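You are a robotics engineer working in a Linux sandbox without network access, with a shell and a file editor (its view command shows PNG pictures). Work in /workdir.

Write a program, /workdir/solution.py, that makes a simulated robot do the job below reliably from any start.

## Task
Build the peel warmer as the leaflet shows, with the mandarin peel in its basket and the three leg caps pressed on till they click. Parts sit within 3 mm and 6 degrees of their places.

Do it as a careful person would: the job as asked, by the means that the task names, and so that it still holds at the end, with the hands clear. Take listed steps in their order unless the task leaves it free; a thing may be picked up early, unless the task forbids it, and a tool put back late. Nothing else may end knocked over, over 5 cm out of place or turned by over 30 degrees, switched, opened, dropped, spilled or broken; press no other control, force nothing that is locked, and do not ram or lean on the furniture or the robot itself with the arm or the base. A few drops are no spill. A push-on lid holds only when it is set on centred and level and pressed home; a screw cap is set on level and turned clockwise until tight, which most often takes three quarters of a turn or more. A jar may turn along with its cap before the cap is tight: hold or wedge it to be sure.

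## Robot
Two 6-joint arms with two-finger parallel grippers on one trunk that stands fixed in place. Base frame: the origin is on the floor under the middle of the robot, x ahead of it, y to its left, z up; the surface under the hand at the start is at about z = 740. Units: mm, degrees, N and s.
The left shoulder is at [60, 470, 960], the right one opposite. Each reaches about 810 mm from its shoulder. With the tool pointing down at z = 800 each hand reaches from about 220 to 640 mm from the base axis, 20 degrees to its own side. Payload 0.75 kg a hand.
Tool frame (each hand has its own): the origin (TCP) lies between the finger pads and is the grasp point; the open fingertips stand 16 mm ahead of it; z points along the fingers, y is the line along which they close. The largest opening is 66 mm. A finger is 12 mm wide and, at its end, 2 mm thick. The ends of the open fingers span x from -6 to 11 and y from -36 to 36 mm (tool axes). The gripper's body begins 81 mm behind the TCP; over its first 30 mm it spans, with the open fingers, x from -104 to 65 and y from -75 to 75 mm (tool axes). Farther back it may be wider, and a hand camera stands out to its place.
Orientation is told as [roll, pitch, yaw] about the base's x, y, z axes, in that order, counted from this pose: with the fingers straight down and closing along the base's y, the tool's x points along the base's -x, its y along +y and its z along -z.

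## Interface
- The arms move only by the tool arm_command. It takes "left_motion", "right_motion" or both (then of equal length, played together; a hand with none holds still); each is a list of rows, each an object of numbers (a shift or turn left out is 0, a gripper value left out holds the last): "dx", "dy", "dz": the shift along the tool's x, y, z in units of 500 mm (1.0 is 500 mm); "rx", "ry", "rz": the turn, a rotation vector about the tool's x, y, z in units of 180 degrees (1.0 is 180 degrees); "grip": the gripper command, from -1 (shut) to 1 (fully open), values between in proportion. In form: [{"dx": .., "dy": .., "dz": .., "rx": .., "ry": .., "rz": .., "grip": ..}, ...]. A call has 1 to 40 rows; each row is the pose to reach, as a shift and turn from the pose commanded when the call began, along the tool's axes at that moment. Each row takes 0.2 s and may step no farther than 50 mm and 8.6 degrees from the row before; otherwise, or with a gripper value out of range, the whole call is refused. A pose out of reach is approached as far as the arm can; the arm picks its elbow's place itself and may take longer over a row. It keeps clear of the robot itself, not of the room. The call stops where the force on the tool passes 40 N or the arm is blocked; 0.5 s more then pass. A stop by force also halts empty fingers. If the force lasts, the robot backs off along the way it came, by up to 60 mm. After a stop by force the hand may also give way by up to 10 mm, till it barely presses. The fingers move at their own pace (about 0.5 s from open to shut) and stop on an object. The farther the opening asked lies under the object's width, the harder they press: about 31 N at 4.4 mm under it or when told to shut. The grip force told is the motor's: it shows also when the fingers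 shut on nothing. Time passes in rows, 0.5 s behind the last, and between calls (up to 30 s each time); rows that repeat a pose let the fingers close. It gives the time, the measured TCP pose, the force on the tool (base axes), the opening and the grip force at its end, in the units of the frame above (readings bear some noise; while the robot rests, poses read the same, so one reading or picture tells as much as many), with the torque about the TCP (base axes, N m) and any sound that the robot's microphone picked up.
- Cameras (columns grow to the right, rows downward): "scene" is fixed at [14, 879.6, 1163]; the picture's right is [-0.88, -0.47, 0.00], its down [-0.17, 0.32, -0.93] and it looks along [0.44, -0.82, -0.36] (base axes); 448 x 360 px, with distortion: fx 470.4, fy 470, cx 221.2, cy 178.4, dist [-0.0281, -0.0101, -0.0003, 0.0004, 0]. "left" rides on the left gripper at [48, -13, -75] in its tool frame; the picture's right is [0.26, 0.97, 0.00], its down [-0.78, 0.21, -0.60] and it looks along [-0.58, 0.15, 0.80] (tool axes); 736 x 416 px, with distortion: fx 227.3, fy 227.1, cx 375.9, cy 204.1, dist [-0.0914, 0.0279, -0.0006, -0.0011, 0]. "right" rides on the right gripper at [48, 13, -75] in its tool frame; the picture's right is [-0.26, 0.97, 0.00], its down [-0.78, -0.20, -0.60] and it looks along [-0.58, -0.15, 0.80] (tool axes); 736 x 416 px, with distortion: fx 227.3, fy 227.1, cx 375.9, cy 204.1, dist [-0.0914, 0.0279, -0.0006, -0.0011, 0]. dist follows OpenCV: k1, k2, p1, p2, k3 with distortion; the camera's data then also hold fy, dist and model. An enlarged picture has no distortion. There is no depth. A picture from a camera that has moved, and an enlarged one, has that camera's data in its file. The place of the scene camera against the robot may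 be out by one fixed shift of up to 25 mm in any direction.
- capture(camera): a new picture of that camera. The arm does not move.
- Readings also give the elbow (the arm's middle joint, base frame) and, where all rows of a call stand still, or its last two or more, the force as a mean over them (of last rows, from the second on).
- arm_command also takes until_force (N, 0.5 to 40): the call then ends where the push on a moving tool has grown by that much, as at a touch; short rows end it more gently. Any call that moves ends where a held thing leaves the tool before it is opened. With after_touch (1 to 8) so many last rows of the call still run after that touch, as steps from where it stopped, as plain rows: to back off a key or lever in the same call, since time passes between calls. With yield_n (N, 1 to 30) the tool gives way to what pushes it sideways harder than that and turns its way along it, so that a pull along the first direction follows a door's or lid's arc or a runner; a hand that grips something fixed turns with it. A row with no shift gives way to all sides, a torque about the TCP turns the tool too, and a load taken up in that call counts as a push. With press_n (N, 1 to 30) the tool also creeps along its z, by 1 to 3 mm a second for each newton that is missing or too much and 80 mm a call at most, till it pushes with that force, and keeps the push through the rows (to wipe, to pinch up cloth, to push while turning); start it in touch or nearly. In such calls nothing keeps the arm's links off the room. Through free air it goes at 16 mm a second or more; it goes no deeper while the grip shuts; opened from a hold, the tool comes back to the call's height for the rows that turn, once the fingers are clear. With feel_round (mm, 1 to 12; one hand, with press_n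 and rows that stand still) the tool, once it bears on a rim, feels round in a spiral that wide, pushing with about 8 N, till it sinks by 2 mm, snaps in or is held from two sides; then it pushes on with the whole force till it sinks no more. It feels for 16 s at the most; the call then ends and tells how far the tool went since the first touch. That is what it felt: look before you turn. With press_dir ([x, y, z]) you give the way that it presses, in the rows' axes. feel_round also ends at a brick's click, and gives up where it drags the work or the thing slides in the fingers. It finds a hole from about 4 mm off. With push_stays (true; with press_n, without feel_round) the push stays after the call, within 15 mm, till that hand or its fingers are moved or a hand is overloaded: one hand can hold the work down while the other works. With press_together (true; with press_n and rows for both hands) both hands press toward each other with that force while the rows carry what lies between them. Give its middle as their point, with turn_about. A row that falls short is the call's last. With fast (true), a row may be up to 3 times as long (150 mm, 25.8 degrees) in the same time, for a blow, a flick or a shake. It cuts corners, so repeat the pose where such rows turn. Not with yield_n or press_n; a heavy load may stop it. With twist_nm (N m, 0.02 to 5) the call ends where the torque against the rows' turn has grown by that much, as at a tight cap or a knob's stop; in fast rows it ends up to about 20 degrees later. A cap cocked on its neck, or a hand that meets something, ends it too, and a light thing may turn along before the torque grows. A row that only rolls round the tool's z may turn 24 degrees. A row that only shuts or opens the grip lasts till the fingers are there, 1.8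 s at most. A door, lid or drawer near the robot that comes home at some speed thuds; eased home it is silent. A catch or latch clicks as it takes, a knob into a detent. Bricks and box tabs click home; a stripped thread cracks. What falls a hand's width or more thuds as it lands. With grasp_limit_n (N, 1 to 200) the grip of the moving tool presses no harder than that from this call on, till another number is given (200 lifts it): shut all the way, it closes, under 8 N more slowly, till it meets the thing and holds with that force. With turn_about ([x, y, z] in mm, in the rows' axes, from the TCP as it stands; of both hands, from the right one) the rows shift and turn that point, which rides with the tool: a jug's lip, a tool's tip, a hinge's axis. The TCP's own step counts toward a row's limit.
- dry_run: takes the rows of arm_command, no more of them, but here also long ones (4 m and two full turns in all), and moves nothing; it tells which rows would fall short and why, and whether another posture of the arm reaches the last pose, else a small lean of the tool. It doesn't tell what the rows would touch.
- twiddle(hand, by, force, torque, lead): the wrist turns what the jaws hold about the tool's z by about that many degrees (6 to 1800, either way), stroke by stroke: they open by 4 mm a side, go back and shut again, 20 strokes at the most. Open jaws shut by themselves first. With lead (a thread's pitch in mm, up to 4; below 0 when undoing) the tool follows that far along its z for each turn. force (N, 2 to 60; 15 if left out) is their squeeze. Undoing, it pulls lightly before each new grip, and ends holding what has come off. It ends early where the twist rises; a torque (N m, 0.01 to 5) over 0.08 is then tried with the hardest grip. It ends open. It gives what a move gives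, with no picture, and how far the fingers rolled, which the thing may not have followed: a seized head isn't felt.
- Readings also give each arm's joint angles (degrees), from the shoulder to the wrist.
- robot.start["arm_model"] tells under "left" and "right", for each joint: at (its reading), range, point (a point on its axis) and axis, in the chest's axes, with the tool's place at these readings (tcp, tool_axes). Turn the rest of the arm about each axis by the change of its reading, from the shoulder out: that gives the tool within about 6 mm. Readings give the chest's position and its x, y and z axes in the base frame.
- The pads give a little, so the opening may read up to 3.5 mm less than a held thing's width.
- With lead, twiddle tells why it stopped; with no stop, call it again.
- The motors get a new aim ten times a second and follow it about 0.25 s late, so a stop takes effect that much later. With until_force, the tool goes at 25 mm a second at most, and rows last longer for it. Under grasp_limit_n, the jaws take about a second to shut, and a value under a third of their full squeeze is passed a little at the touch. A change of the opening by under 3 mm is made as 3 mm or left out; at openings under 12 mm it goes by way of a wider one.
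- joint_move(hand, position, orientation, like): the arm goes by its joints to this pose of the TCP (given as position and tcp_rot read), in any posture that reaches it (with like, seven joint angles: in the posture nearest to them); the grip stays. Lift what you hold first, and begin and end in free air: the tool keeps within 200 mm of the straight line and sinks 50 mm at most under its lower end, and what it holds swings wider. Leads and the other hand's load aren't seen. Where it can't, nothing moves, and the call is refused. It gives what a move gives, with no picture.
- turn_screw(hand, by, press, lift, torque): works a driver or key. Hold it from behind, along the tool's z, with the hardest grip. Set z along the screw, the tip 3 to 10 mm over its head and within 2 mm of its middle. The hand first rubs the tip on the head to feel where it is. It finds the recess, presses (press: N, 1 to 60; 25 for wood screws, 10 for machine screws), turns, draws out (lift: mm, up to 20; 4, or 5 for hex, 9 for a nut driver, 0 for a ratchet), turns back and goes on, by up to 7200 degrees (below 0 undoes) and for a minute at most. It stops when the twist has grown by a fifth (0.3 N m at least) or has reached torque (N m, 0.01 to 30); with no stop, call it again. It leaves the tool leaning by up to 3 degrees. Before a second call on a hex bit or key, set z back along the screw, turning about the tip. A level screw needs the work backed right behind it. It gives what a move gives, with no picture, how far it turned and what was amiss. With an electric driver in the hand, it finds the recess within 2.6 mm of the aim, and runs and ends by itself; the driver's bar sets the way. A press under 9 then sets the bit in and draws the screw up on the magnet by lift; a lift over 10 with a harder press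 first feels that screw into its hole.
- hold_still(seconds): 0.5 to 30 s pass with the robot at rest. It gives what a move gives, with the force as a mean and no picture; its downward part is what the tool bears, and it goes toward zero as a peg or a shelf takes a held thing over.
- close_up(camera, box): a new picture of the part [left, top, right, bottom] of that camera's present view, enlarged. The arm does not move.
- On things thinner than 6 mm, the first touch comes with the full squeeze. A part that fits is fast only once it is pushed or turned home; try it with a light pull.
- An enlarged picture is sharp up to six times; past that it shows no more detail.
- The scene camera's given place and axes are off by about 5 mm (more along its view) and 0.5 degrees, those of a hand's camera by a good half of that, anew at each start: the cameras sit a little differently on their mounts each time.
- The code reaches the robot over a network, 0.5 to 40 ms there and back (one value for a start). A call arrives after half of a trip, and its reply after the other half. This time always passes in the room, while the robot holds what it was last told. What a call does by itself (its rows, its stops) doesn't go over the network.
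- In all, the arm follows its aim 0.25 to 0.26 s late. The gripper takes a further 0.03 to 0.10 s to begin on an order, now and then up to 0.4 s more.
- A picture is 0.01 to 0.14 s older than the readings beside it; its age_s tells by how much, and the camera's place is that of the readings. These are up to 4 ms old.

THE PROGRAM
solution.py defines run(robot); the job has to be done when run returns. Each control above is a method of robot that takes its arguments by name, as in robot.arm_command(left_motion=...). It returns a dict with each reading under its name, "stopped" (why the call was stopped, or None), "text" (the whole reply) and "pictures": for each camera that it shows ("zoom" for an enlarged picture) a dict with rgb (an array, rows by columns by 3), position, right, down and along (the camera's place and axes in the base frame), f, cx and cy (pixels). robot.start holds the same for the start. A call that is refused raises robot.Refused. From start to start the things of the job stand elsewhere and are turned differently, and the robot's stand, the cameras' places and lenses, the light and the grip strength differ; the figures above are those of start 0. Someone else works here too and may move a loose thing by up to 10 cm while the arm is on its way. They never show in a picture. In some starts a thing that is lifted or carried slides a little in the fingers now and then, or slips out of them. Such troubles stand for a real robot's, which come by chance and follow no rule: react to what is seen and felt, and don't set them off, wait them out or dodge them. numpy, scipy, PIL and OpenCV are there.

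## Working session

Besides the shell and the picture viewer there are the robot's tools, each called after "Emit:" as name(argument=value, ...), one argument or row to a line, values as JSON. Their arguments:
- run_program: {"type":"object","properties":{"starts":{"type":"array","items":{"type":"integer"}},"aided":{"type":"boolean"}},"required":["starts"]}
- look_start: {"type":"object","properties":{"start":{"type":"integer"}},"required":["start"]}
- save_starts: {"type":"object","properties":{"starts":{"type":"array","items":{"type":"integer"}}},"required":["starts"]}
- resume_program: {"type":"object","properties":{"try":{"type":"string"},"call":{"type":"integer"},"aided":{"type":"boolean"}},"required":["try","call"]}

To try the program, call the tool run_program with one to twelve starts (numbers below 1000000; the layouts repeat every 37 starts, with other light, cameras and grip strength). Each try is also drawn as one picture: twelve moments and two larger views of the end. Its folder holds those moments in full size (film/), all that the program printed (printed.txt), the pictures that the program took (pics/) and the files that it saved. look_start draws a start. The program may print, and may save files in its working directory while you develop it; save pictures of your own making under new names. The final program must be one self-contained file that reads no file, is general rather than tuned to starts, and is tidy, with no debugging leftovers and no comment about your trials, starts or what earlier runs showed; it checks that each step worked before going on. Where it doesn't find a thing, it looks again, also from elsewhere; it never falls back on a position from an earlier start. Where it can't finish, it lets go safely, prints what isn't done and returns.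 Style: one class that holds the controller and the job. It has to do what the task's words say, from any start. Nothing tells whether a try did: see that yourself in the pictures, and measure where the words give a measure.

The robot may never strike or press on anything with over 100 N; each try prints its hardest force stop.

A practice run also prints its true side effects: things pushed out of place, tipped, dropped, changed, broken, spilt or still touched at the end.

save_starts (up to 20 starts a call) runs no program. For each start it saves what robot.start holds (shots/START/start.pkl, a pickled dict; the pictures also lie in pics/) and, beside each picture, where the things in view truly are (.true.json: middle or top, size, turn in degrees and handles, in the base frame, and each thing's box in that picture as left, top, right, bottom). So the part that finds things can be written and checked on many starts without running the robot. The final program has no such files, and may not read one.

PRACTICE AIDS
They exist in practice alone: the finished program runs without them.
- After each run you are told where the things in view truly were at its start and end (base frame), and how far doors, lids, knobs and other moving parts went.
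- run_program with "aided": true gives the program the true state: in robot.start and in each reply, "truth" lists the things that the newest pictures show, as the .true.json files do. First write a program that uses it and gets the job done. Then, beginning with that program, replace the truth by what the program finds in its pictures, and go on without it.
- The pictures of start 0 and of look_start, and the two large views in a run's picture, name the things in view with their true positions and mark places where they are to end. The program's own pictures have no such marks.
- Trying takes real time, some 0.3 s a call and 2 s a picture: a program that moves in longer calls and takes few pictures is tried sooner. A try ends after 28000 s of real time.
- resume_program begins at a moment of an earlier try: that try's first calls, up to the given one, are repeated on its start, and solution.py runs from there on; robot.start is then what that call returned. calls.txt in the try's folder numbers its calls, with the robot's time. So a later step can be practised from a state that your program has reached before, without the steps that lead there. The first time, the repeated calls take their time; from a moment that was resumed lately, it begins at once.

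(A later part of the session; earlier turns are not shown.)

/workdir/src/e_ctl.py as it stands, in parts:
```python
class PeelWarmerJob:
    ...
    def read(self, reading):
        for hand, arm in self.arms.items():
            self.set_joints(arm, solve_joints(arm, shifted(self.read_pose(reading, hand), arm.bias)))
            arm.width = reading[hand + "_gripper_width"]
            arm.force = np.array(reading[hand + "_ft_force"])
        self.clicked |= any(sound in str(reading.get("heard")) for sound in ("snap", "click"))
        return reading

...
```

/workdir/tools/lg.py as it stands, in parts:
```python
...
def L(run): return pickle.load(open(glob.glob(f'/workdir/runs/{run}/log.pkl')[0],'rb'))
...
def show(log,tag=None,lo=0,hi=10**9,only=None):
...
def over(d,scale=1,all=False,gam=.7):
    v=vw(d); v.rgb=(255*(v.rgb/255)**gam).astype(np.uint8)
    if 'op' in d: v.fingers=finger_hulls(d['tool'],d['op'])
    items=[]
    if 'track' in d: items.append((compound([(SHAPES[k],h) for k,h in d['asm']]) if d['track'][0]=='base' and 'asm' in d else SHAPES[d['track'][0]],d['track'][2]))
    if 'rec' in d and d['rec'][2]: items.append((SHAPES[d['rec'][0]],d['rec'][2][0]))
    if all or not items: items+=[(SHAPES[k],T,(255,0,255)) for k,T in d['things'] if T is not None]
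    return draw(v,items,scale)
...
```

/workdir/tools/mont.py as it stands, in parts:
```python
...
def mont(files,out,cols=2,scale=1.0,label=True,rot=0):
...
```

Emit:
run_program(
  starts=[7,8,16,18,19,20,21,24,25,26,27,28],
)

```text
start 7: the program ran to its end; ended at 1098 s after 996 calls; force stops 0; side effects: none; picture: runs/032_start7/film.png
truly, at the start (base frame, mm): peel warmer base middle [448.0, 71.0, 755.0], turned 3.0 degrees; tealight holder middle [355.0, 208.0, 754.0], turned -123.0 degrees; tealight middle [303.0, 282.0, 756.0], turned -57.0 degrees; glass chimney middle [280.0, 418.0, 772.0], turned -29.0 degrees; brass leg middle [415.0, 215.0, 807.0], turned -90.0 degrees; brass leg middle [480.0, 215.0, 807.0], turned -90.0 degrees; brass leg middle [545.0, 215.0, 807.0], turned -90.0 degrees; pot ring middle [489.0, 375.0, 759.0], turned -90.0 degrees; copper pot middle [517.0, -97.0, 776.0], turned -91.0 degrees; steeping basket middle [518.0, -305.0, 772.0], turned -65.0 degrees; mandarin peel middle [368.0, -255.0, 758.0], turned 8.0 degrees; copper lid middle [413.0, -168.0, 764.0], turned -91.0 degrees; leg cap middle [329.0, -387.0, 749.0], turned -177.0 degrees; leg cap middle [389.0, -334.0, 757.0], turned 29.0 degrees; leg cap middle [276.0, -66.0, 749.0], turned -106.0 degrees; peel warmer parts board middle [441.0, -188.0, 744.0], turned -91.0 degrees
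truly, at the end (base frame, mm): peel warmer base middle [448.0, 71.0, 755.0], turned 3.0 degrees; tealight holder middle [449.0, 71.0, 758.0], turned 174.0 degrees; tealight middle [449.0, 71.0, 767.0], turned -48.0 degrees; glass chimney middle [448.0, 70.0, 778.0], turned 99.0 degrees; brass leg middle [503.0, 42.0, 811.0], turned -84.0 degrees; brass leg middle [396.0, 37.0, 811.0], turned -116.0 degrees; brass leg middle [446.0, 133.0, 811.0], turned -104.0 degrees; pot ring middle [457.0, 66.0, 856.0], turned -117.0 degrees; copper pot middle [449.0, 70.0, 850.0], turned -108.0 degrees; steeping basket middle [448.0, 69.0, 866.0], turned -117.0 degrees; copper lid middle [448.0, 70.0, 897.0], turned -153.0 degrees; leg cap middle [503.0, 42.0, 869.0], turned 109.0 degrees; leg cap middle [396.0, 37.0, 869.0], turned -9.0 degrees; leg cap middle [446.0, 133.0, 869.0], turned 171.0 degrees; peel warmer parts board middle [435.0, 330.0, 753.0], turned -90.0 degrees; peel warmer parts board middle [441.0, -189.0, 744.0], turned -90.0 degrees
leg cap: not seated yet
leg cap: not seated yet
The peel warmer is built.
cpu 113

start 8: the program ran to its end; ended at 1122 s after 1029 calls; force stops 0; side effects: none; picture: runs/032_start8/film.png
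truly, at the start (base frame, mm): peel warmer base middle [410.0, -40.0, 755.0], turned -95.0 degrees; tealight holder middle [283.0, 110.0, 754.0], turned -88.0 degrees; tealight middle [286.0, 183.0, 756.0], turned 90.0 degrees; glass chimney middle [307.0, 366.0, 774.0], turned 20.0 degrees; brass leg middle [367.0, 113.0, 807.0], turned -88.0 degrees; brass leg middle [432.0, 116.0, 807.0], turned -88.0 degrees; brass leg middle [497.0, 118.0, 807.0], turned -88.0 degrees; pot ring middle [436.0, 276.0, 759.0], turned -88.0 degrees; copper pot middle [460.0, -208.0, 776.0], turned -90.0 degrees; steeping basket middle [541.0, -332.0, 771.0], turned 119.0 degrees; mandarin peel middle [279.0, -405.0, 758.0], turned 28.0 degrees; copper lid middle [292.0, -268.0, 764.0], turned -99.0 degrees; leg cap middle [432.0, -353.0, 757.0], turned -24.0 degrees; leg cap middle [273.0, -465.0, 751.0], turned -118.0 degrees; leg cap middle [334.0, -382.0, 757.0], turned -29.0 degrees; peel warmer parts board middle [385.0, -300.0, 744.0], turned -90.0 degrees
truly, at the end (base frame, mm): peel warmer base middle [410.0, -40.0, 755.0], turned -95.0 degrees; tealight holder middle [410.0, -40.0, 758.0], turned -151.0 degrees; tealight middle [409.0, -39.0, 767.0], turned -176.0 degrees; glass chimney middle [410.0, -41.0, 778.0], turned 65.0 degrees; brass leg middle [472.0, -46.0, 811.0], turned -111.0 degrees; brass leg middle [375.0, -91.0, 812.0], turned 164.0 degrees; brass leg middle [384.0, 16.0, 812.0], turned -87.0 degrees; pot ring middle [406.0, -48.0, 856.0], turned 145.0 degrees; copper pot middle [411.0, -40.0, 850.0], turned -83.0 degrees; steeping basket middle [410.0, -41.0, 867.0], turned 151.0 degrees; copper lid middle [410.0, -41.0, 898.0], turned -173.0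 degrees; leg cap middle [375.0, -91.0, 869.0], turned 56.0 degrees; leg cap middle [472.0, -46.0, 869.0], turned -163.0 degrees; leg cap middle [384.0, 16.0, 869.0], turned 136.0 degrees; peel warmer parts board middle [387.0, -302.0, 744.0], turned -89.0 degrees; peel warmer parts board middle [395.0, 218.0, 753.0], turned -84.0 degrees
leg cap: it is not seen in the fingers
leg cap: not seated yet
The peel warmer is built.
cpu 114

start 16: the program ran to its end; ended at 1052 s after 978 calls; force stops 0; side effects: none; picture: runs/032_start16/film.png
truly, at the start (base frame, mm): peel warmer base middle [471.0, 11.0, 755.0], turned -91.0 degrees; tealight holder middle [316.0, 179.0, 754.0], turned -56.0 degrees; tealight middle [374.0, 424.0, 756.0], turned -24.0 degrees; glass chimney middle [287.0, 391.0, 774.0], turned 51.0 degrees; brass leg middle [412.0, 168.0, 807.0], turned -90.0 degrees; brass leg middle [477.0, 168.0, 807.0], turned -90.0 degrees; brass leg middle [542.0, 168.0, 807.0], turned -90.0 degrees; pot ring middle [486.0, 328.0, 759.0], turned -90.0 degrees; copper pot middle [520.0, -149.0, 776.0], turned 91.0 degrees; steeping basket middle [571.0, -309.0, 772.0], turned 55.0 degrees; mandarin peel middle [316.0, -223.0, 758.0], turned -132.0 degrees; copper lid middle [380.0, -414.0, 763.0], turned -45.0 degrees; leg cap middle [472.0, -249.0, 757.0], turned -13.0 degrees; leg cap middle [390.0, -264.0, 757.0], turned -67.0 degrees; leg cap middle [370.0, -138.0, 757.0], turned -166.0 degrees; peel warmer parts board middle [431.0, 283.0, 753.0], turned -90.0 degrees
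truly, at the end (base frame, mm): peel warmer base middle [472.0, 11.0, 755.0], turned -91.0 degrees; tealight holder middle [472.0, 11.0, 758.0], turned 40.0 degrees; tealight middle [473.0, 10.0, 767.0], turned 10.0 degrees; glass chimney middle [472.0, 11.0, 778.0], turned 98.0 degrees; brass leg middle [439.0, -42.0, 812.0], turned 161.0 degrees; brass leg middle [534.0, 10.0, 812.0], turned -167.0 degrees; brass leg middle [442.0, 66.0, 811.0], turned -102.0 degrees; pot ring middle [467.0, 3.0, 856.0], turned 149.0 degrees; copper pot middle [472.0, 11.0, 850.0], turned 76.0 degrees; steeping basket middle [471.0, 12.0, 867.0], turned -173.0 degrees; copper lid middle [471.0, 12.0, 898.0], turned 85.0 degrees; leg cap middle [439.0, -42.0, 869.0], turned -4.0 degrees; leg cap middle [442.0, 66.0, 869.0], turned 27.0 degrees; leg cap middle [534.0, 10.0, 869.0], turned -144.0 degrees; peel warmer parts board middle [431.0, 283.0, 753.0], turned -90.0 degrees; peel warmer parts board middle [434.0, -252.0, 744.0], turned -92.0 degrees
leg: it is not to be seen
The peel warmer is built.
cpu 100

start 18: the program ran to its end; ended at 1701 s after 1518 calls; force stops 0; side effects: none; picture: runs/032_start18/film.png
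truly, at the start (base frame, mm): peel warmer base middle [461.0, 61.0, 755.0], turned -95.0 degrees; tealight holder middle [308.0, 347.0, 754.0], turned -117.0 degrees; tealight middle [412.0, 276.0, 756.0], turned -83.0 degrees; glass chimney middle [367.0, 456.0, 774.0], turned -81.0 degrees; brass leg middle [414.0, 234.0, 807.0], turned -90.0 degrees; brass leg middle [479.0, 234.0, 807.0], turned -90.0 degrees; brass leg middle [544.0, 234.0, 807.0], turned -90.0 degrees; pot ring middle [488.0, 394.0, 759.0], turned -90.0 degrees; copper pot middle [509.0, -139.0, 776.0], turned -93.0 degrees; steeping basket middle [528.0, -289.0, 772.0], turned 84.0 degrees; mandarin peel middle [285.0, -342.0, 758.0], turned -94.0 degrees; copper lid middle [403.0, -206.0, 764.0], turned -93.0 degrees; leg cap middle [320.0, -249.0, 757.0], turned 99.0 degrees; leg cap middle [435.0, -363.0, 757.0], turned 169.0 degrees; leg cap middle [376.0, -99.0, 757.0], turned -73.0 degrees; peel warmer parts board middle [430.0, -228.0, 744.0], turned -93.0 degrees
truly, at the end (base frame, mm): peel warmer base middle [461.0, 61.0, 755.0], turned -95.0 degrees; tealight holder middle [461.0, 61.0, 758.0], turned -28.0 degrees; tealight middle [461.0, 60.0, 767.0], turned -40.0 degrees; glass chimney middle [461.0, 60.0, 778.0], turned 153.0 degrees; brass leg middle [522.0, 55.0, 811.0], turned -121.0 degrees; brass leg middle [425.0, 10.0, 812.0], turned -120.0 degrees; brass leg middle [435.0, 117.0, 812.0], turned -108.0 degrees; pot ring middle [456.0, 53.0, 856.0], turned 145.0 degrees; copper pot middle [462.0, 61.0, 850.0], turned 3.0 degrees; steeping basket middle [462.0, 60.0, 867.0], turned -173.0 degrees; mandarin peel middle [285.0, -342.0, 758.0], turned -94.0 degrees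; copper lid middle [403.0, -206.0, 764.0], turned -93.0 degrees; leg cap middle [522.0, 55.0, 869.0], turned 33.0 degrees; leg cap middle [425.0, 9.0, 869.0], turned 116.0 degrees; leg cap middle [435.0, 117.0, 869.0], turned -102.0 degrees; peel warmer parts board middle [434.0, 349.0, 753.0], turned -90.0 degrees
steeping basket: it is not seen in the fingers
steeping basket: it is not to be seen
steeping basket: it is not to be seen
steeping basket: it is not to be seen
steeping basket: it is not to be seen
steeping basket: it is not to be seen
steeping basket: it is not to be seen
steeping basket: it is not to be seen
steeping basket: it is not to be seen
steeping basket: it is not to be seen
steeping basket: it is not to be seen
steeping basket: it is not to be seen
Giving up: the steeping basket could not be fitted
Not fitted: steeping basket, mandarin peel, copper lid
cpu 321

start 19: the program ran to its end; ended at 994 s after 926 calls; force stops 0; side effects: none; picture: runs/032_start19/film.png
truly, at the start (base frame, mm): peel warmer base middle [485.0, -85.0, 755.0], turned -90.0 degrees; tealight holder middle [357.0, 215.0, 754.0], turned -123.0 degrees; tealight middle [367.0, 140.0, 756.0], turned 166.0 degrees; glass chimney middle [363.0, 320.0, 774.0], turned -95.0 degrees; brass leg middle [413.0, 61.0, 807.0], turned -91.0 degrees; brass leg middle [478.0, 59.0, 807.0], turned -91.0 degrees; brass leg middle [543.0, 58.0, 807.0], turned -91.0 degrees; pot ring middle [491.0, 219.0, 759.0], turned -91.0 degrees; copper pot middle [510.0, -258.0, 776.0], turned -90.0 degrees; steeping basket middle [591.0, -460.0, 771.0], turned -12.0 degrees; mandarin peel middle [482.0, -497.0, 758.0], turned 109.0 degrees; copper lid middle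 [407.0, -330.0, 764.0], turned -90.0 degrees; leg cap middle [454.0, -403.0, 757.0], turned -120.0 degrees; leg cap middle [302.0, -338.0, 757.0], turned -118.0 degrees; leg cap middle [319.0, -502.0, 757.0], turned 145.0 degrees; peel warmer parts board middle [435.0, -350.0, 744.0], turned -90.0 degrees
truly, at the end (base frame, mm): peel warmer base middle [485.0, -85.0, 755.0], turned -90.0 degrees; tealight holder middle [485.0, -85.0, 758.0], turned 138.0 degrees; tealight middle [484.0, -85.0, 767.0], turned 103.0 degrees; glass chimney middle [485.0, -85.0, 778.0], turned 171.0 degrees; brass leg middle [547.0, -85.0, 811.0], turned -111.0 degrees; brass leg middle [454.0, -139.0, 811.0], turned 173.0 degrees; brass leg middle [454.0, -31.0, 811.0], turned -102.0 degrees; pot ring middle [479.0, -93.0, 856.0], turned 150.0 degrees; copper pot middle [484.0, -86.0, 850.0], turned -60.0 degrees; steeping basket middle [484.0, -86.0, 866.0], turned 13.0 degrees; copper lid middle [484.0, -85.0, 897.0], turned 31.0 degrees; leg cap middle [454.0, -139.0, 869.0], turned -46.0 degrees; leg cap middle [547.0, -85.0, 869.0], turned 160.0 degrees; leg cap middle [454.0, -31.0, 869.0], turned -67.0 degrees; peel warmer parts board middle [435.0, -350.0, 744.0], turned -90.0 degrees; peel warmer parts board middle [436.0, 175.0, 753.0], turned -91.0 degrees
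pot ring: stopped in row 7 (left hand): the held thing left the tool; the commanded pose is now the measured one
The peel warmer is built.
cpu 99

start 20: the program ran to its end; ended at 1030 s after 957 calls; force stops 0; side effects: none; picture: runs/032_start20/film.png
truly, at the start (base frame, mm): peel warmer base middle [547.0, 23.0, 755.0], turned -93.0 degrees; tealight holder middle [380.0, 165.0, 754.0], turned -90.0 degrees; tealight middle [531.0, 220.0, 756.0], turned 40.0 degrees; glass chimney middle [327.0, 246.0, 772.0], turned 167.0 degrees; brass leg middle [465.0, 165.0, 807.0], turned -90.0 degrees; brass leg middle [530.0, 165.0, 807.0], turned -90.0 degrees; brass leg middle [595.0, 165.0, 807.0], turned -90.0 degrees; pot ring middle [539.0, 325.0, 759.0], turned -90.0 degrees; copper pot middle [563.0, -159.0, 776.0], turned -90.0 degrees; steeping basket middle [604.0, -376.0, 772.0], turned -64.0 degrees; mandarin peel middle [473.0, -317.0, 758.0], turned -135.0 degrees; copper lid middle [460.0, -232.0, 764.0], turned -90.0 degrees; leg cap middle [358.0, -281.0, 757.0], turned -115.0 degrees; leg cap middle [375.0, -104.0, 757.0], turned -124.0 degrees; leg cap middle [484.0, -159.0, 757.0], turned 57.0 degrees; peel warmer parts board middle [485.0, 280.0, 753.0], turned -90.0 degrees
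truly, at the end (base frame, mm): peel warmer base middle [547.0, 23.0, 755.0], turned -93.0 degrees; tealight holder middle [547.0, 23.0, 758.0], turned -177.0 degrees; tealight middle [548.0, 23.0, 767.0], turned 73.0 degrees; glass chimney middle [546.0, 23.0, 778.0], turned -100.0 degrees; brass leg middle [609.0, 21.0, 811.0], turned 175.0 degrees; brass leg middle [513.0, -29.0, 812.0], turned -132.0 degrees; brass leg middle [518.0, 79.0, 812.0], turned -91.0 degrees; pot ring middle [556.0, 23.0, 856.0], turned -93.0 degrees; copper pot middle [548.0, 23.0, 850.0], turned -17.0 degrees; steeping basket middle [547.0, 23.0, 867.0], turned 43.0 degrees; copper lid middle [546.0, 23.0, 898.0], turned 16.0 degrees; leg cap middle [609.0, 21.0, 869.0], turned 15.0 degrees; leg cap middle [518.0, 79.0, 869.0], turned -103.0 degrees; leg cap middle [513.0, -29.0, 869.0], turned 115.0 degrees; peel warmer parts board middle [485.0, 280.0, 753.0], turned -90.0 degrees; peel warmer parts board middle [489.0, -252.0, 744.0], turned -90.0 degrees
pot ring: stopped in row 6 (left hand): the held thing left the tool; the commanded pose is now the measured one
The peel warmer is built.
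cpu 101

start 21: the program ran to its end; ended at 2072 s after 1918 calls; force stops 0; side effects: none; picture: runs/032_start21/film.png
truly, at the start (base frame, mm): peel warmer base middle [545.0, 19.0, 755.0], turned 3.0 degrees; tealight holder middle [397.0, 149.0, 754.0], turned 5.0 degrees; tealight middle [380.0, 245.0, 756.0], turned -90.0 degrees; glass chimney middle [359.0, 379.0, 774.0], turned -12.0 degrees; brass leg middle [465.0, 165.0, 807.0], turned -90.0 degrees; brass leg middle [530.0, 165.0, 807.0], turned -90.0 degrees; brass leg middle [595.0, 165.0, 807.0], turned -90.0 degrees; pot ring middle [539.0, 325.0, 759.0], turned -90.0 degrees; copper pot middle [560.0, -158.0, 776.0], turned -90.0 degrees; steeping basket middle [647.0, -290.0, 770.0], turned 36.0 degrees; mandarin peel middle [447.0, -122.0, 758.0], turned 131.0 degrees; copper lid middle [358.0, -373.0, 764.0], turned 158.0 degrees; leg cap middle [377.0, -207.0, 757.0], turned 75.0 degrees; leg cap middle [534.0, -382.0, 757.0], turned 20.0 degrees; leg cap middle [471.0, -311.0, 757.0], turned -132.0 degrees; peel warmer parts board middle [485.0, -250.0, 744.0], turned -90.0 degrees
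truly, at the end (base frame, mm): peel warmer base middle [545.0, 19.0, 755.0], turned 3.0 degrees; tealight holder middle [545.0, 19.0, 758.0], turned -83.0 degrees; tealight middle [546.0, 19.0, 767.0], turned -9.0 degrees; glass chimney middle [544.0, 19.0, 778.0], turned 52.0 degrees; brass leg middle [600.0, -9.0, 811.0], turned 158.0 degrees; brass leg middle [493.0, -14.0, 811.0], turned -102.0 degrees; brass leg middle [542.0, 81.0, 812.0], turned -103.0 degrees; pot ring middle [537.0, 14.0, 856.0], turned 124.0 degrees; copper pot middle [544.0, 19.0, 850.0], turned -133.0 degrees; steeping basket middle [647.0, -290.0, 770.0], turned 36.0 degrees; mandarin peel middle [447.0, -122.0, 758.0], turned 131.0 degrees; copper lid middle [358.0, -373.0, 764.0], turned 158.0 degrees; leg cap middle [542.0, 81.0, 869.0], turned 170.0 degrees; leg cap middle [493.0, -14.0, 869.0], turned -25.0 degrees; leg cap middle [600.0, -9.0, 869.0], turned 163.0 degrees; peel warmer parts board middle [485.0, 280.0, 753.0], turned -90.0 degrees
glass chimney: it is not seen in the fingers
glass chimney: it is not where it was
glass chimney: it is not seen in the fingers
glass chimney: it is not where it was
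steeping basket: it is not to be seen
steeping basket: it is not to be seen
steeping basket: it is not to be seen
steeping basket: it is not to be seen
steeping basket: it is not to be seen
steeping basket: it is not to be seen
steeping basket: it is not to be seen
steeping basket: it is not to be seen
steeping basket: it is not to be seen
steeping basket: it is not to be seen
steeping basket: it is not to be seen
steeping basket: it is not to be seen
Giving up: the steeping basket could not be fitted
right hand: the arm does not get there
right hand: the arm does not get there
right hand: the arm does not get there
Not fitted: steeping basket, mandarin peel, copper lid
cpu 439

start 24: the program ran to its end; ended at 933 s after 854 calls; force stops 0; side effects: none; picture: runs/032_start24/film.png
truly, at the start (base frame, mm): peel warmer base middle [471.0, 60.0, 755.0], turned -96.0 degrees; tealight holder middle [304.0, 177.0, 754.0], turned -143.0 degrees; tealight middle [356.0, 303.0, 756.0], turned -15.0 degrees; glass chimney middle [306.0, 438.0, 774.0], turned -82.0 degrees; brass leg middle [415.0, 215.0, 807.0], turned -90.0 degrees; brass leg middle [480.0, 215.0, 807.0], turned -90.0 degrees; brass leg middle [545.0, 215.0, 807.0], turned -90.0 degrees; pot ring middle [489.0, 375.0, 759.0], turned -90.0 degrees; copper pot middle [512.0, -111.0, 776.0], turned -89.0 degrees; steeping basket middle [533.0, -317.0, 772.0], turned 28.0 degrees; mandarin peel middle [321.0, -130.0, 758.0], turned -48.0 degrees; copper lid middle [410.0, -184.0, 764.0], turned -89.0 degrees; leg cap middle [348.0, -323.0, 757.0], turned -64.0 degrees; leg cap middle [423.0, -73.0, 757.0], turned 52.0 degrees; leg cap middle [335.0, -62.0, 757.0], turned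 135.0 degrees; peel warmer parts board middle [438.0, -204.0, 744.0], turned -89.0 degrees
truly, at the end (base frame, mm): peel warmer base middle [471.0, 60.0, 755.0], turned -96.0 degrees; tealight holder middle [470.0, 60.0, 758.0], turned -89.0 degrees; tealight middle [471.0, 59.0, 767.0], turned 86.0 degrees; glass chimney middle [471.0, 60.0, 778.0], turned -40.0 degrees; brass leg middle [532.0, 53.0, 812.0], turned 168.0 degrees; brass leg middle [434.0, 9.0, 812.0], turned -119.0 degrees; brass leg middle [445.0, 116.0, 811.0], turned -108.0 degrees; pot ring middle [479.0, 59.0, 856.0], turned -96.0 degrees; copper pot middle [469.0, 60.0, 850.0], turned -144.0 degrees; steeping basket middle [470.0, 60.0, 867.0], turned 155.0 degrees; copper lid middle [470.0, 59.0, 898.0], turned 0.0 degrees; leg cap middle [445.0, 116.0, 869.0], turned 61.0 degrees; leg cap middle [434.0, 9.0, 869.0], turned 82.0 degrees; leg cap middle [532.0, 53.0, 869.0], turned 153.0 degrees; peel warmer parts board middle [435.0, 330.0, 753.0], turned -90.0 degrees; peel warmer parts board middle [438.0, -204.0, 744.0], turned -89.0 degrees
The peel warmer is built.
cpu 92

start 25: the program ran to its end; ended at 1737 s after 1386 calls; force stops 0; side effects: none; picture: runs/032_start25/film.png
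truly, at the start (base frame, mm): peel warmer base middle [412.0, 25.0, 755.0], turned 95.0 degrees; tealight holder middle [281.0, 164.0, 752.0], turned 31.0 degrees; tealight middle [372.0, 313.0, 756.0], turned -104.0 degrees; glass chimney middle [331.0, 427.0, 774.0], turned -71.0 degrees; brass leg middle [415.0, 165.0, 807.0], turned -90.0 degrees; brass leg middle [480.0, 165.0, 807.0], turned -90.0 degrees; brass leg middle [545.0, 165.0, 807.0], turned -90.0 degrees; pot ring middle [489.0, 325.0, 759.0], turned -90.0 degrees; copper pot middle [524.0, -146.0, 776.0], turned 99.0 degrees; steeping basket middle [555.0, -303.0, 772.0], turned 8.0 degrees; mandarin peel middle [387.0, -412.0, 756.0], turned -35.0 degrees; copper lid middle [294.0, -304.0, 764.0], turned -128.0 degrees; leg cap middle [413.0, -166.0, 757.0], turned -93.0 degrees; leg cap middle [395.0, -355.0, 757.0], turned -171.0 degrees; leg cap middle [448.0, -376.0, 757.0], turned -112.0 degrees; peel warmer parts board middle [435.0, -250.0, 744.0], turned -90.0 degrees
truly, at the end (base frame, mm): peel warmer base middle [412.0, 25.0, 755.0], turned 95.0 degrees; tealight holder middle [412.0, 24.0, 758.0], turned 167.0 degrees; tealight middle [412.0, 24.0, 767.0], turned 158.0 degrees; glass chimney middle [412.0, 26.0, 778.0], turned 161.0 degrees; brass leg middle [448.0, -26.0, 811.0], turned 155.0 degrees; brass leg middle [439.0, 81.0, 811.0], turned -108.0 degrees; brass leg middle [350.0, 20.0, 811.0], turned -122.0 degrees; pot ring middle [416.0, 33.0, 856.0], turned -25.0 degrees; copper pot middle [412.0, 24.0, 850.0], turned 62.0 degrees; steeping basket middle [412.0, 25.0, 866.0], turned 58.0 degrees; copper lid middle [294.0, -304.0, 764.0], turned -128.0 degrees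; leg cap middle [448.0, -26.0, 869.0], turned 43.0 degrees; leg cap middle [439.0, 81.0, 869.0], turned -55.0 degrees; leg cap middle [350.0, 20.0, 869.0], turned -138.0 degrees; peel warmer parts board middle [435.0, 280.0, 753.0], turned -90.0 degrees; peel warmer parts board middle [435.0, -250.0, 744.0], turned -90.0 degrees
pot ring: stopped in row 8 (left hand): the held thing left the tool; the commanded pose is now the measured one
leg cap: not seated yet
mandarin peel: stopped in row 2 (right hand): the held thing left the tool; the commanded pose is now the measured one
mandarin peel: it is not to be seen
mandarin peel: it is not to be seen
mandarin peel: it is not to be seen
mandarin peel: it is not to be seen
mandarin peel: it is not to be seen
mandarin peel: it is not to be seen
mandarin peel: it is not to be seen
mandarin peel: it is not to be seen
mandarin peel: it is not to be seen
mandarin peel: it is not to be seen
mandarin peel: it is not to be seen
Giving up: the mandarin peel could not be fitted
Not fitted: mandarin peel, copper lid
cpu 133

start 26: the program ran to its end; ended at 962 s after 881 calls; force stops 0; side effects: none; picture: runs/032_start26/film.png
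truly, at the start (base frame, mm): peel warmer base middle [466.0, 64.0, 755.0], turned 96.0 degrees; tealight holder middle [330.0, 429.0, 752.0], turned -170.0 degrees; tealight middle [434.0, 285.0, 756.0], turned -88.0 degrees; glass chimney middle [329.0, 296.0, 772.0], turned 139.0 degrees; brass leg middle [465.0, 215.0, 807.0], turned -90.0 degrees; brass leg middle [530.0, 215.0, 807.0], turned -90.0 degrees; brass leg middle [595.0, 215.0, 807.0], turned -90.0 degrees; pot ring middle [539.0, 375.0, 759.0], turned -90.0 degrees; copper pot middle [577.0, -159.0, 776.0], turned -93.0 degrees; steeping basket middle [617.0, -339.0, 772.0], turned 11.0 degrees; mandarin peel middle [497.0, -365.0, 758.0], turned 55.0 degrees; copper lid middle [351.0, -338.0, 764.0], turned 146.0 degrees; leg cap middle [450.0, -260.0, 757.0], turned -24.0 degrees; leg cap middle [440.0, -327.0, 757.0], turned 180.0 degrees; leg cap middle [455.0, -144.0, 757.0], turned 56.0 degrees; peel warmer parts board middle [481.0, -217.0, 744.0], turned -93.0 degrees
truly, at the end (base frame, mm): peel warmer base middle [466.0, 64.0, 755.0], turned 96.0 degrees; tealight holder middle [467.0, 63.0, 758.0], turned -74.0 degrees; tealight middle [467.0, 63.0, 767.0], turned -58.0 degrees; glass chimney middle [466.0, 64.0, 778.0], turned -141.0 degrees; brass leg middle [503.0, 14.0, 811.0], turned 157.0 degrees; brass leg middle [491.0, 121.0, 812.0], turned -107.0 degrees; brass leg middle [405.0, 57.0, 811.0], turned -119.0 degrees; pot ring middle [470.0, 72.0, 856.0], turned -23.0 degrees; copper pot middle [465.0, 63.0, 850.0], turned -151.0 degrees; steeping basket middle [465.0, 62.0, 866.0], turned -43.0 degrees; copper lid middle [466.0, 63.0, 897.0], turned 93.0 degrees;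 leg cap middle [503.0, 14.0, 869.0], turned 53.0 degrees; leg cap middle [491.0, 121.0, 869.0], turned -32.0 degrees; leg cap middle [405.0, 57.0, 869.0], turned 171.0 degrees; peel warmer parts board middle [485.0, 330.0, 753.0], turned -90.0 degrees; peel warmer parts board middle [481.0, -217.0, 744.0], turned -93.0 degrees
leg cap: it is not where it was
The peel warmer is built.
cpu 98

start 27: the program ran to its end; ended at 1002 s after 932 calls; force stops 0; side effects: none; picture: runs/032_start27/film.png
truly, at the start (base frame, mm): peel warmer base middle [535.0, 15.0, 755.0], turned -90.0 degrees; tealight holder middle [374.0, 115.0, 753.0], turned -103.0 degrees; tealight middle [390.0, 253.0, 756.0], turned -30.0 degrees; glass chimney middle [378.0, 366.0, 774.0], turned -7.0 degrees; brass leg middle [455.0, 162.0, 807.0], turned -88.0 degrees; brass leg middle [520.0, 165.0, 807.0], turned -88.0 degrees; brass leg middle [585.0, 167.0, 807.0], turned -88.0 degrees; pot ring middle [522.0, 325.0, 759.0], turned -88.0 degrees; copper pot middle [562.0, -146.0, 776.0], turned -18.0 degrees; steeping basket middle [584.0, -312.0, 772.0], turned -13.0 degrees; mandarin peel middle [331.0, -311.0, 755.0], turned 101.0 degrees; copper lid middle [420.0, -319.0, 764.0], turned -100.0 degrees; leg cap middle [544.0, -403.0, 757.0], turned 100.0 degrees; leg cap middle [391.0, -104.0, 757.0], turned -45.0 degrees; leg cap middle [457.0, -179.0, 757.0], turned 72.0 degrees; peel warmer parts board middle [485.0, -250.0, 744.0], turned -90.0 degrees
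truly, at the end (base frame, mm): peel warmer base middle [535.0, 15.0, 755.0], turned -90.0 degrees; tealight holder middle [535.0, 16.0, 758.0], turned -87.0 degrees; tealight middle [535.0, 16.0, 767.0], turned -114.0 degrees; glass chimney middle [536.0, 15.0, 778.0], turned 40.0 degrees; brass leg middle [597.0, 15.0, 811.0], turned -179.0 degrees; brass leg middle [504.0, -38.0, 811.0], turned -50.0 degrees; brass leg middle [504.0, 69.0, 811.0], turned -98.0 degrees; pot ring middle [544.0, 16.0, 856.0], turned -90.0 degrees; copper pot middle [536.0, 15.0, 850.0], turned 33.0 degrees; steeping basket middle [535.0, 16.0, 866.0], turned 97.0 degrees; copper lid middle [535.0, 16.0, 897.0], turned 12.0 degrees; leg cap middle [504.0, -38.0, 869.0], turned 40.0 degrees; leg cap middle [597.0, 16.0, 869.0], turned 17.0 degrees; leg cap middle [504.0, 69.0, 869.0], turned 151.0 degrees; peel warmer parts board middle [470.0, 278.0, 753.0], turned -88.0 degrees; peel warmer parts board middle [485.0, -250.0, 744.0], turned -90.0 degrees
The peel warmer is built.
cpu 88

start 28: the program ran to its end; ended at 1186 s after 1138 calls; force stops 0; side effects: none; picture: runs/032_start28/film.png
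truly, at the start (base frame, mm): peel warmer base middle [508.0, -24.0, 755.0], turned -90.0 degrees; tealight holder middle [378.0, 153.0, 754.0], turned -148.0 degrees; tealight middle [347.0, 360.0, 756.0], turned -153.0 degrees; glass chimney middle [385.0, 285.0, 774.0], turned -90.0 degrees; brass leg middle [465.0, 115.0, 807.0], turned -90.0 degrees; brass leg middle [530.0, 115.0, 807.0], turned -90.0 degrees; brass leg middle [595.0, 115.0, 807.0], turned -90.0 degrees; pot ring middle [539.0, 275.0, 759.0], turned -90.0 degrees; copper pot middle [562.0, -227.0, 776.0], turned -91.0 degrees; steeping basket middle [675.0, -396.0, 764.0], turned -23.0 degrees; mandarin peel middle [368.0, -375.0, 758.0], turned 54.0 degrees; copper lid middle [507.0, -420.0, 764.0], turned 146.0 degrees; leg cap middle [369.0, -224.0, 757.0], turned 52.0 degrees; leg cap middle [538.0, -316.0, 757.0], turned 31.0 degrees; leg cap middle [443.0, -268.0, 757.0], turned 98.0 degrees; peel warmer parts board middle [485.0, 230.0, 753.0], turned -90.0 degrees
truly, at the end (base frame, mm): peel warmer base middle [508.0, -23.0, 755.0], turned -90.0 degrees; tealight holder middle [508.0, -23.0, 758.0], turned 126.0 degrees; tealight middle [508.0, -23.0, 767.0], turned -107.0 degrees; glass chimney middle [508.0, -23.0, 778.0], turned 162.0 degrees; brass leg middle [570.0, -24.0, 812.0], turned -54.0 degrees; brass leg middle [477.0, 31.0, 811.0], turned -91.0 degrees; brass leg middle [477.0, -77.0, 812.0], turned -65.0 degrees; pot ring middle [503.0, -32.0, 856.0], turned 149.0 degrees; copper pot middle [507.0, -24.0, 850.0], turned -138.0 degrees; steeping basket middle [507.0, -25.0, 867.0], turned 13.0 degrees; copper lid middle [507.0, -24.0, 898.0], turned -83.0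 degrees; leg cap middle [570.0, -24.0, 869.0], turned 125.0 degrees; leg cap middle [476.0, -77.0, 869.0], turned -4.0 degrees; leg cap middle [477.0, 31.0, 869.0], turned -154.0 degrees; peel warmer parts board middle [486.0, -318.0, 744.0], turned -91.0 degrees; peel warmer parts board middle [485.0, 230.0, 753.0], turned -90.0 degrees
The peel warmer is built.
cpu 108
```

```bash
cd /workdir; cat > scratch/s1.py <<'E'
exec(open('/workdir/tools/lg.py').read())
ims=[]
def part(run,tag,n,skip=0):
    log=L(run); i0=[i for i,d in enumerate(log) if d['tag']==tag][0]; print('==',run,tag)
    idx=[i for i,d in enumerate(log) if i>=i0 and ('track' in d or 'rec' in d or d.get('stopped') or d['stack'][-1:] in(['let_go'],['recover']))][skip:skip+n]
    for i in idx: show(log,None,i,i)
    return log,idx
log,idx=part('032_start18','basket',26)
log,idx=part('032_start25','peel',20)
E
python3 scratch/s1.py | cut -c1-170
```

```text
== 032_start18 basket
688 0 close inspect rec basket [526.2 -292.5 743.4] tilt0 f0.81
691 0 close pick/grip_at/track basket True [524.4 -294.1 743.2] ax[0.1 -0.1] f0.82 n470
693 0 close pick/grip_at/track basket True [524.3 -293.9 743.4] ax[0.1 -0.2] f0.80 n421
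706 0 close pick/track basket True [526.3 -293.6 778.3] ax[-0.5 -0.5] f0.78 n354 grip[23.5 41.8 52.8] gax[-28.6 -0.6 -49.6]
708 0 close put_on/track basket True [459.6 58.7 912.4] ax[0.1 -0.6] f0.77 n360 grip[23.6 42.0 52.3] gax[-28.6 -0.9 -49.7]
709 0 close put_on/track base True [460.0 58.5 739.3] ax[-0.0 -0.4] f0.59 n90
710 0 close put_on/track pot True [460.7 58.1 820.8] ax[0.1 -0.3] f0.77 n72
712 0 close put_on/track basket True [459.1 55.3 888.6] ax[0.5 0.3] f0.80 n357 grip[23.6 42.0 52.2] gax[-28.6 -1.0 -49.6]
713 0 close put_on/track base True [459.9 58.4 739.3] ax[0.0 -0.4] f0.59 n83
714 0 close put_on/track pot True [461.2 58.0 820.5] ax[0.1 -0.3] f0.74 n88
717 0 close put_on/track basket True [461.2 57.7 885.7] ax[-0.0 -0.1] f0.80 n356 grip[23.5 42.1 52.2] gax[-28.6 -1.1 -49.6]
718 0 close put_on/track base True [459.7 58.3 739.4] ax[0.1 -0.4] f0.60 n88
719 0 close put_on/track pot True [460.9 57.8 820.6] ax[0.2 -0.3] f0.75 n81
748 0 close put_on/centre/track basket False [462.2 57.4 839.5] ax[1.4 1.7] f0.23 n290 grip[23.5 42.1 52.2] gax[-28.6 -1.1 -49.6]
749 0 close recover/track basket False [462.2 57.4 839.5] ax[1.4 1.7] f0.23 n288 grip[23.5 42.1 52.2] gax[-28.6 -1.1 -49.6]
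750 807 arm_c recover at[482.0 22.1 888.3] w12.7 F[-3.2 -4.5 0.8]
752 810 joint recover
756 0 close inspect/find/survey rec basket [548.5 198.3 732.5] tilt29 f0.12
757 0 close inspect/find/survey rec basket [497.5 268.9 769.5] tilt90 f0.16
758 0 close inspect/find/survey rec basket [421.2 52.1 801.3] tilt180 f0.26
763 0 close inspect/find/survey rec basket [580.0 -53.5 778.9] tilt90 f0.21
764 0 close inspect/find/survey rec basket [654.9 67.7 761.5] tilt89 f0.39
765 0 close inspect/find/survey rec basket [533.9 137.3 732.9] tilt12 f0.15
768 0 close inspect/find/survey rec basket [588.2 -108.4 768.3] tilt91 f0.11
769 0 close inspect/find/survey rec basket [295.5 490.4 773.5] tilt89 f0.12
770 0 close inspect/find/survey rec basket [497.1 -120.2 767.5] tilt90 f0.16
== 032_start25 peel
872 0 close inspect rec peel [374.4 -411.9 748.7] tilt25 f0.55
875 0 close pick/grip_at/track peel True [376.6 -411.1 747.6] ax[1.0 -23.8] f0.54 n134
877 0 close pick/grip_at/track peel True [376.6 -411.2 746.2] ax[0.9 -23.7] f0.46 n141
885 0 close pick/track peel True [377.7 -410.7 780.5] ax[-0.9 -28.3] f0.46 n134 grip[4.3 0.0 23.1] gax[-24.3 0.0 -51.9]
887 0 close put_on/track peel True [405.0 20.0 923.0] ax[1.2 1.7] f0.37 n122 grip[4.6 0.4 24.4] gax[-25.8 0.7 -51.1]
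888 0 close put_on/track base True [408.5 19.9 738.8] ax[0.1 -0.0] f0.66 n240
889 0 close put_on/track basket True [409.1 20.0 840.3] ax[0.1 0.0] f0.81 n411
891 0 close put_on/track peel True [407.3 20.3 904.2] ax[0.3 0.6] f0.37 n124 grip[4.4 0.2 25.2] gax[-26.2 1.0 -50.9]
892 0 close put_on/track base True [408.3 19.6 739.0] ax[0.2 0.1] f0.66 n238
893 0 close put_on/track basket True [409.0 19.8 840.7] ax[0.2 0.1] f0.78 n371
895 0 close put_on/track peel True [408.7 19.6 898.9] ax[-0.1 0.6] f0.37 n131 grip[4.3 0.0 25.6] gax[-26.5 1.6 -50.8]
896 0 close put_on/track base True [407.7 19.4 739.2] ax[0.4 0.1] f0.65 n241
897 0 close put_on/track basket True [408.6 19.8 840.7] ax[0.3 0.2] f0.78 n354
915 1043 arm_c put_on/lower/steer STOP stopped in row 2 (right hand): the held thing left the tool;
916 1044 arm_c recover at[407.2 17.6 880.2] w36.7 F[0.8 1.1 0.0]
918 1046 joint recover
958 1108 arm_c recover at[563.3 -398.3 984.8] w10.1 F[-5.1 -1.2 -1.6]
960 1110 joint recover
1000 1170 arm_c recover at[563.9 -397.7 983.5] w10.1 F[-7.7 -1.3 -1.0]
1002 1172 joint recover
```

```bash
cd /workdir; cat > scratch/s1.py <<'E'
exec(open('/workdir/tools/lg.py').read())
log=L('032_start18'); show(log,None,740,749); ims=[over(log[i]) for i in (717,748)]
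log=L('032_start25'); show(log,None,908,916); ims+=[over(log[895])]
log=L('032_start21')
for tag,n in (('chimney',14),('basket',8)):
    i0=[i for i,d in enumerate(log) if d['tag']==tag][0]
    idx=[i for i,d in enumerate(log) if i>=i0 and ('track' in d or 'rec' in d or d.get('stopped') or d['stack'][-1:] in(['let_go'],['recover']))][:n]
    for i in idx: show(log,None,i,i)
    ims+=[over(log[i]) for i in idx if 'track' in log[i] and not log[i]['track'][1]][:1]
near=[i for i,d in enumerate(log) if 'rec' in d and d['rec'][0]=='basket' and np.linalg.norm(d['rec'][1][:2]-[647,-290])<60]
for i in near[:6]: show(log,None,i,i)
print(len(near))
ims+=[over(log[i]) for i in near[:2]]
for i in range(len(log)-9,len(log)):
    d=log[i]
    print(i,d['call'],d['stack'],np.degrees(d['aim']).round() if 'aim' in d else '',np.round(d['right_joint angles']) if 'right_joint angles' in d else '')
mont([cv2.resize(im,(552,312)) for im in ims],'/workdir/scratch/o.png',3)
E
python3 scratch/s1.py | cut -c1-170
```

```text
740 799 arm_c put_on/lower/steer miss[0.8 1.1 1.7] tz860.8 F[-0.6 -0.1 1.8]
741 800 arm_c put_on/lower/steer miss[-1.6 -3.6 -9.5] tz862.5 F[-1.7 -1.8 0.9] push1.6
742 801 arm_c put_on/lower/steer miss[1.1 -2.3 -0.9] tz849.9 F[-1.8 -3.0 0.8]
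743 802 arm_c put_on/lower/steer miss[1.3 1.4 -0.2] tz846.0 F[0.3 1.9 2.6]
744 802 arm_c put_on/lower/steer miss[0.4 -0.4 0.0] tz842.9 F[2.1 3.0 4.0]
745 803 arm_c put_on/lower/steer miss[0.7 0.5 2.7] tz840.4 F[1.5 1.5 4.2]
746 804 arm_c put_on/lower/steer miss[0.8 -0.0 -0.5] tz840.4 F[2.3 1.9 3.9]
747 805 arm_c put_on/centre at[482.1 22.1 888.5] w2.7 F[-4.4 -7.6 0.8]
748 0 close put_on/centre/track basket False [462.2 57.4 839.5] ax[1.4 1.7] f0.23 n290 grip[23.5 42.1 52.2] gax[-28.6 -1.1 -49.6]
749 0 close recover/track basket False [462.2 57.4 839.5] ax[1.4 1.7] f0.23 n288 grip[23.5 42.1 52.2] gax[-28.6 -1.1 -49.6]
908 1035 arm_c put_on/lower/steer miss[0.4 1.8 1.8] tz884.2 F[1.8 2.3 2.1]
909 1036 arm_c put_on/lower/steer miss[-0.5 -1.8 -0.7] tz883.0 F[-3.0 -6.5 1.0]
910 1037 arm_c put_on/lower/steer miss[0.7 1.3 2.1] tz879.4 F[0.6 0.4 1.9]
911 1038 arm_c put_on/lower/steer miss[-0.2 -0.1 -1.5] tz878.4 F[-2.7 -3.2 1.3]
912 1039 arm_c put_on/lower/steer miss[0.3 0.4 1.9] tz874.0 F[0.5 1.2 3.3]
913 1040 arm_c put_on/lower/steer miss[-0.8 1.1 -0.2] tz872.9 F[1.3 2.4 3.3]
914 1041 arm_c put_on/lower/steer miss[-0.2 -0.1 0.0] tz869.6 F[0.4 -0.4 3.2]
915 1043 arm_c put_on/lower/steer STOP stopped in row 2 (right hand): the held thing left the tool;
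916 1044 arm_c recover at[407.2 17.6 880.2] w36.7 F[0.8 1.1 0.0]
249 0 close inspect/survey rec basket [379.0 708.3 753.5] tilt0 f0.15
250 0 close inspect/survey rec basket [423.9 675.9 753.9] tilt24 f0.15
251 0 close inspect/survey rec basket [317.1 155.7 759.6] tilt13 f0.11
252 0 close inspect rec chimney [365.5 375.9 749.0] tilt0 f0.60
255 0 close pick/grip_at/track chimney True [366.2 376.1 749.9] ax[-0.2 -0.4] f0.46 n464
257 0 close pick/grip_at/track chimney True [366.4 376.2 750.5] ax[-0.2 -0.3] f0.42 n474
265 0 close pick/track chimney False [369.1 376.5 784.6] ax[-0.4 -0.6] f0.21 n480 grip[21.8 0.9 46.9] gax[-28.7 -0.3 -49.6]
267 305 joint recover
268 0 close recover/track chimney False [373.8 378.6 815.0] ax[-0.8 -0.8] f0.17 n456 grip[21.8 0.9 46.9] gax[-28.7 -0.3 -49.6]
280 318 arm_c recover/put_down/let_go at[469.0 504.5 784.8] w56.5 F[-2.9 -1.2 6.0]
281 320 arm_c recover/put_down/let_go at[468.7 504.6 783.5] w64.5 F[-3.4 -1.2 2.0]
287 0 close inspect/survey rec chimney [467.9 505.2 741.8] tilt1 f0.45
288 0 close inspect/survey rec basket [298.1 545.5 730.0] tilt25 f0.10
289 0 close inspect/survey rec basket [302.7 632.2 735.9] tilt26 f0.12
880 0 close inspect/find/survey rec basket [315.1 324.3 745.6] tilt13 f0.10
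881 0 close inspect/find/survey rec basket [303.4 376.1 741.9] tilt15 f0.11
882 0 close inspect/find/survey rec basket [284.8 471.1 740.5] tilt11 f0.12
887 0 close inspect/find/survey rec basket [290.7 -411.3 740.2] tilt25 f0.11
888 0 close inspect/find/survey rec basket [585.7 -143.9 747.0] tilt25 f0.12
889 0 close inspect/find/survey rec basket [653.6 21.2 744.9] tilt26 f0.10
893 0 close inspect/find/survey rec basket [620.5 445.3 759.4] tilt26 f0.10
894 0 close inspect/find/survey rec basket [493.3 105.9 756.8] tilt0 f0.09
101 0 close find/survey rec basket [673.3 -284.6 726.6] tilt2 f0.22
820 0 close inspect/survey rec basket [660.3 -318.1 733.3] tilt26 f0.21
821 0 close inspect/survey rec basket [632.2 -265.0 760.5] tilt21 f0.19
911 0 close inspect/find/survey rec basket [673.5 -284.8 727.0] tilt1 f0.23
997 0 close inspect/find/survey rec basket [706.1 -276.2 765.3] tilt91 f0.29
1083 0 close inspect/find/survey rec basket [707.3 -275.6 763.2] tilt90 f0.28
15
1909 arm_command ['recover', 'slide']  [  6.  42.   0.  28.   6. 125.  25.]
1910 joint_move ['recover', 'slide']  [  6.  42.   0.  28.   6. 125.  25.]
1911 arm_command ['recover'] [  6.  52.  16.   6. 125.  25.] [  6.  42.   0.  28.   6. 125.  25.]
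1912 arm_command ['recover', 'slide']  [  6.  42.   0.  26.   6. 126.  25.]
1913 joint_move ['recover', 'slide']  [  6.  42.   0.  26.   6. 126.  25.]
1914 arm_command ['recover'] [  6.  52.  15.   6. 126.  26.] [  6.  42.   0.  26.   6. 126.  25.]
1915 arm_command ['recover', 'slide']  [  6.  42.   0.  26.   6. 126.  25.]
1916 joint_move ['recover', 'slide']  [  6.  42.   0.  26.   6. 126.  25.]
1917 arm_command [] [  1. -13. 105.  -1.  87.   3.] [  1. -23.   0. 116.  -0.  87.   4.]
```

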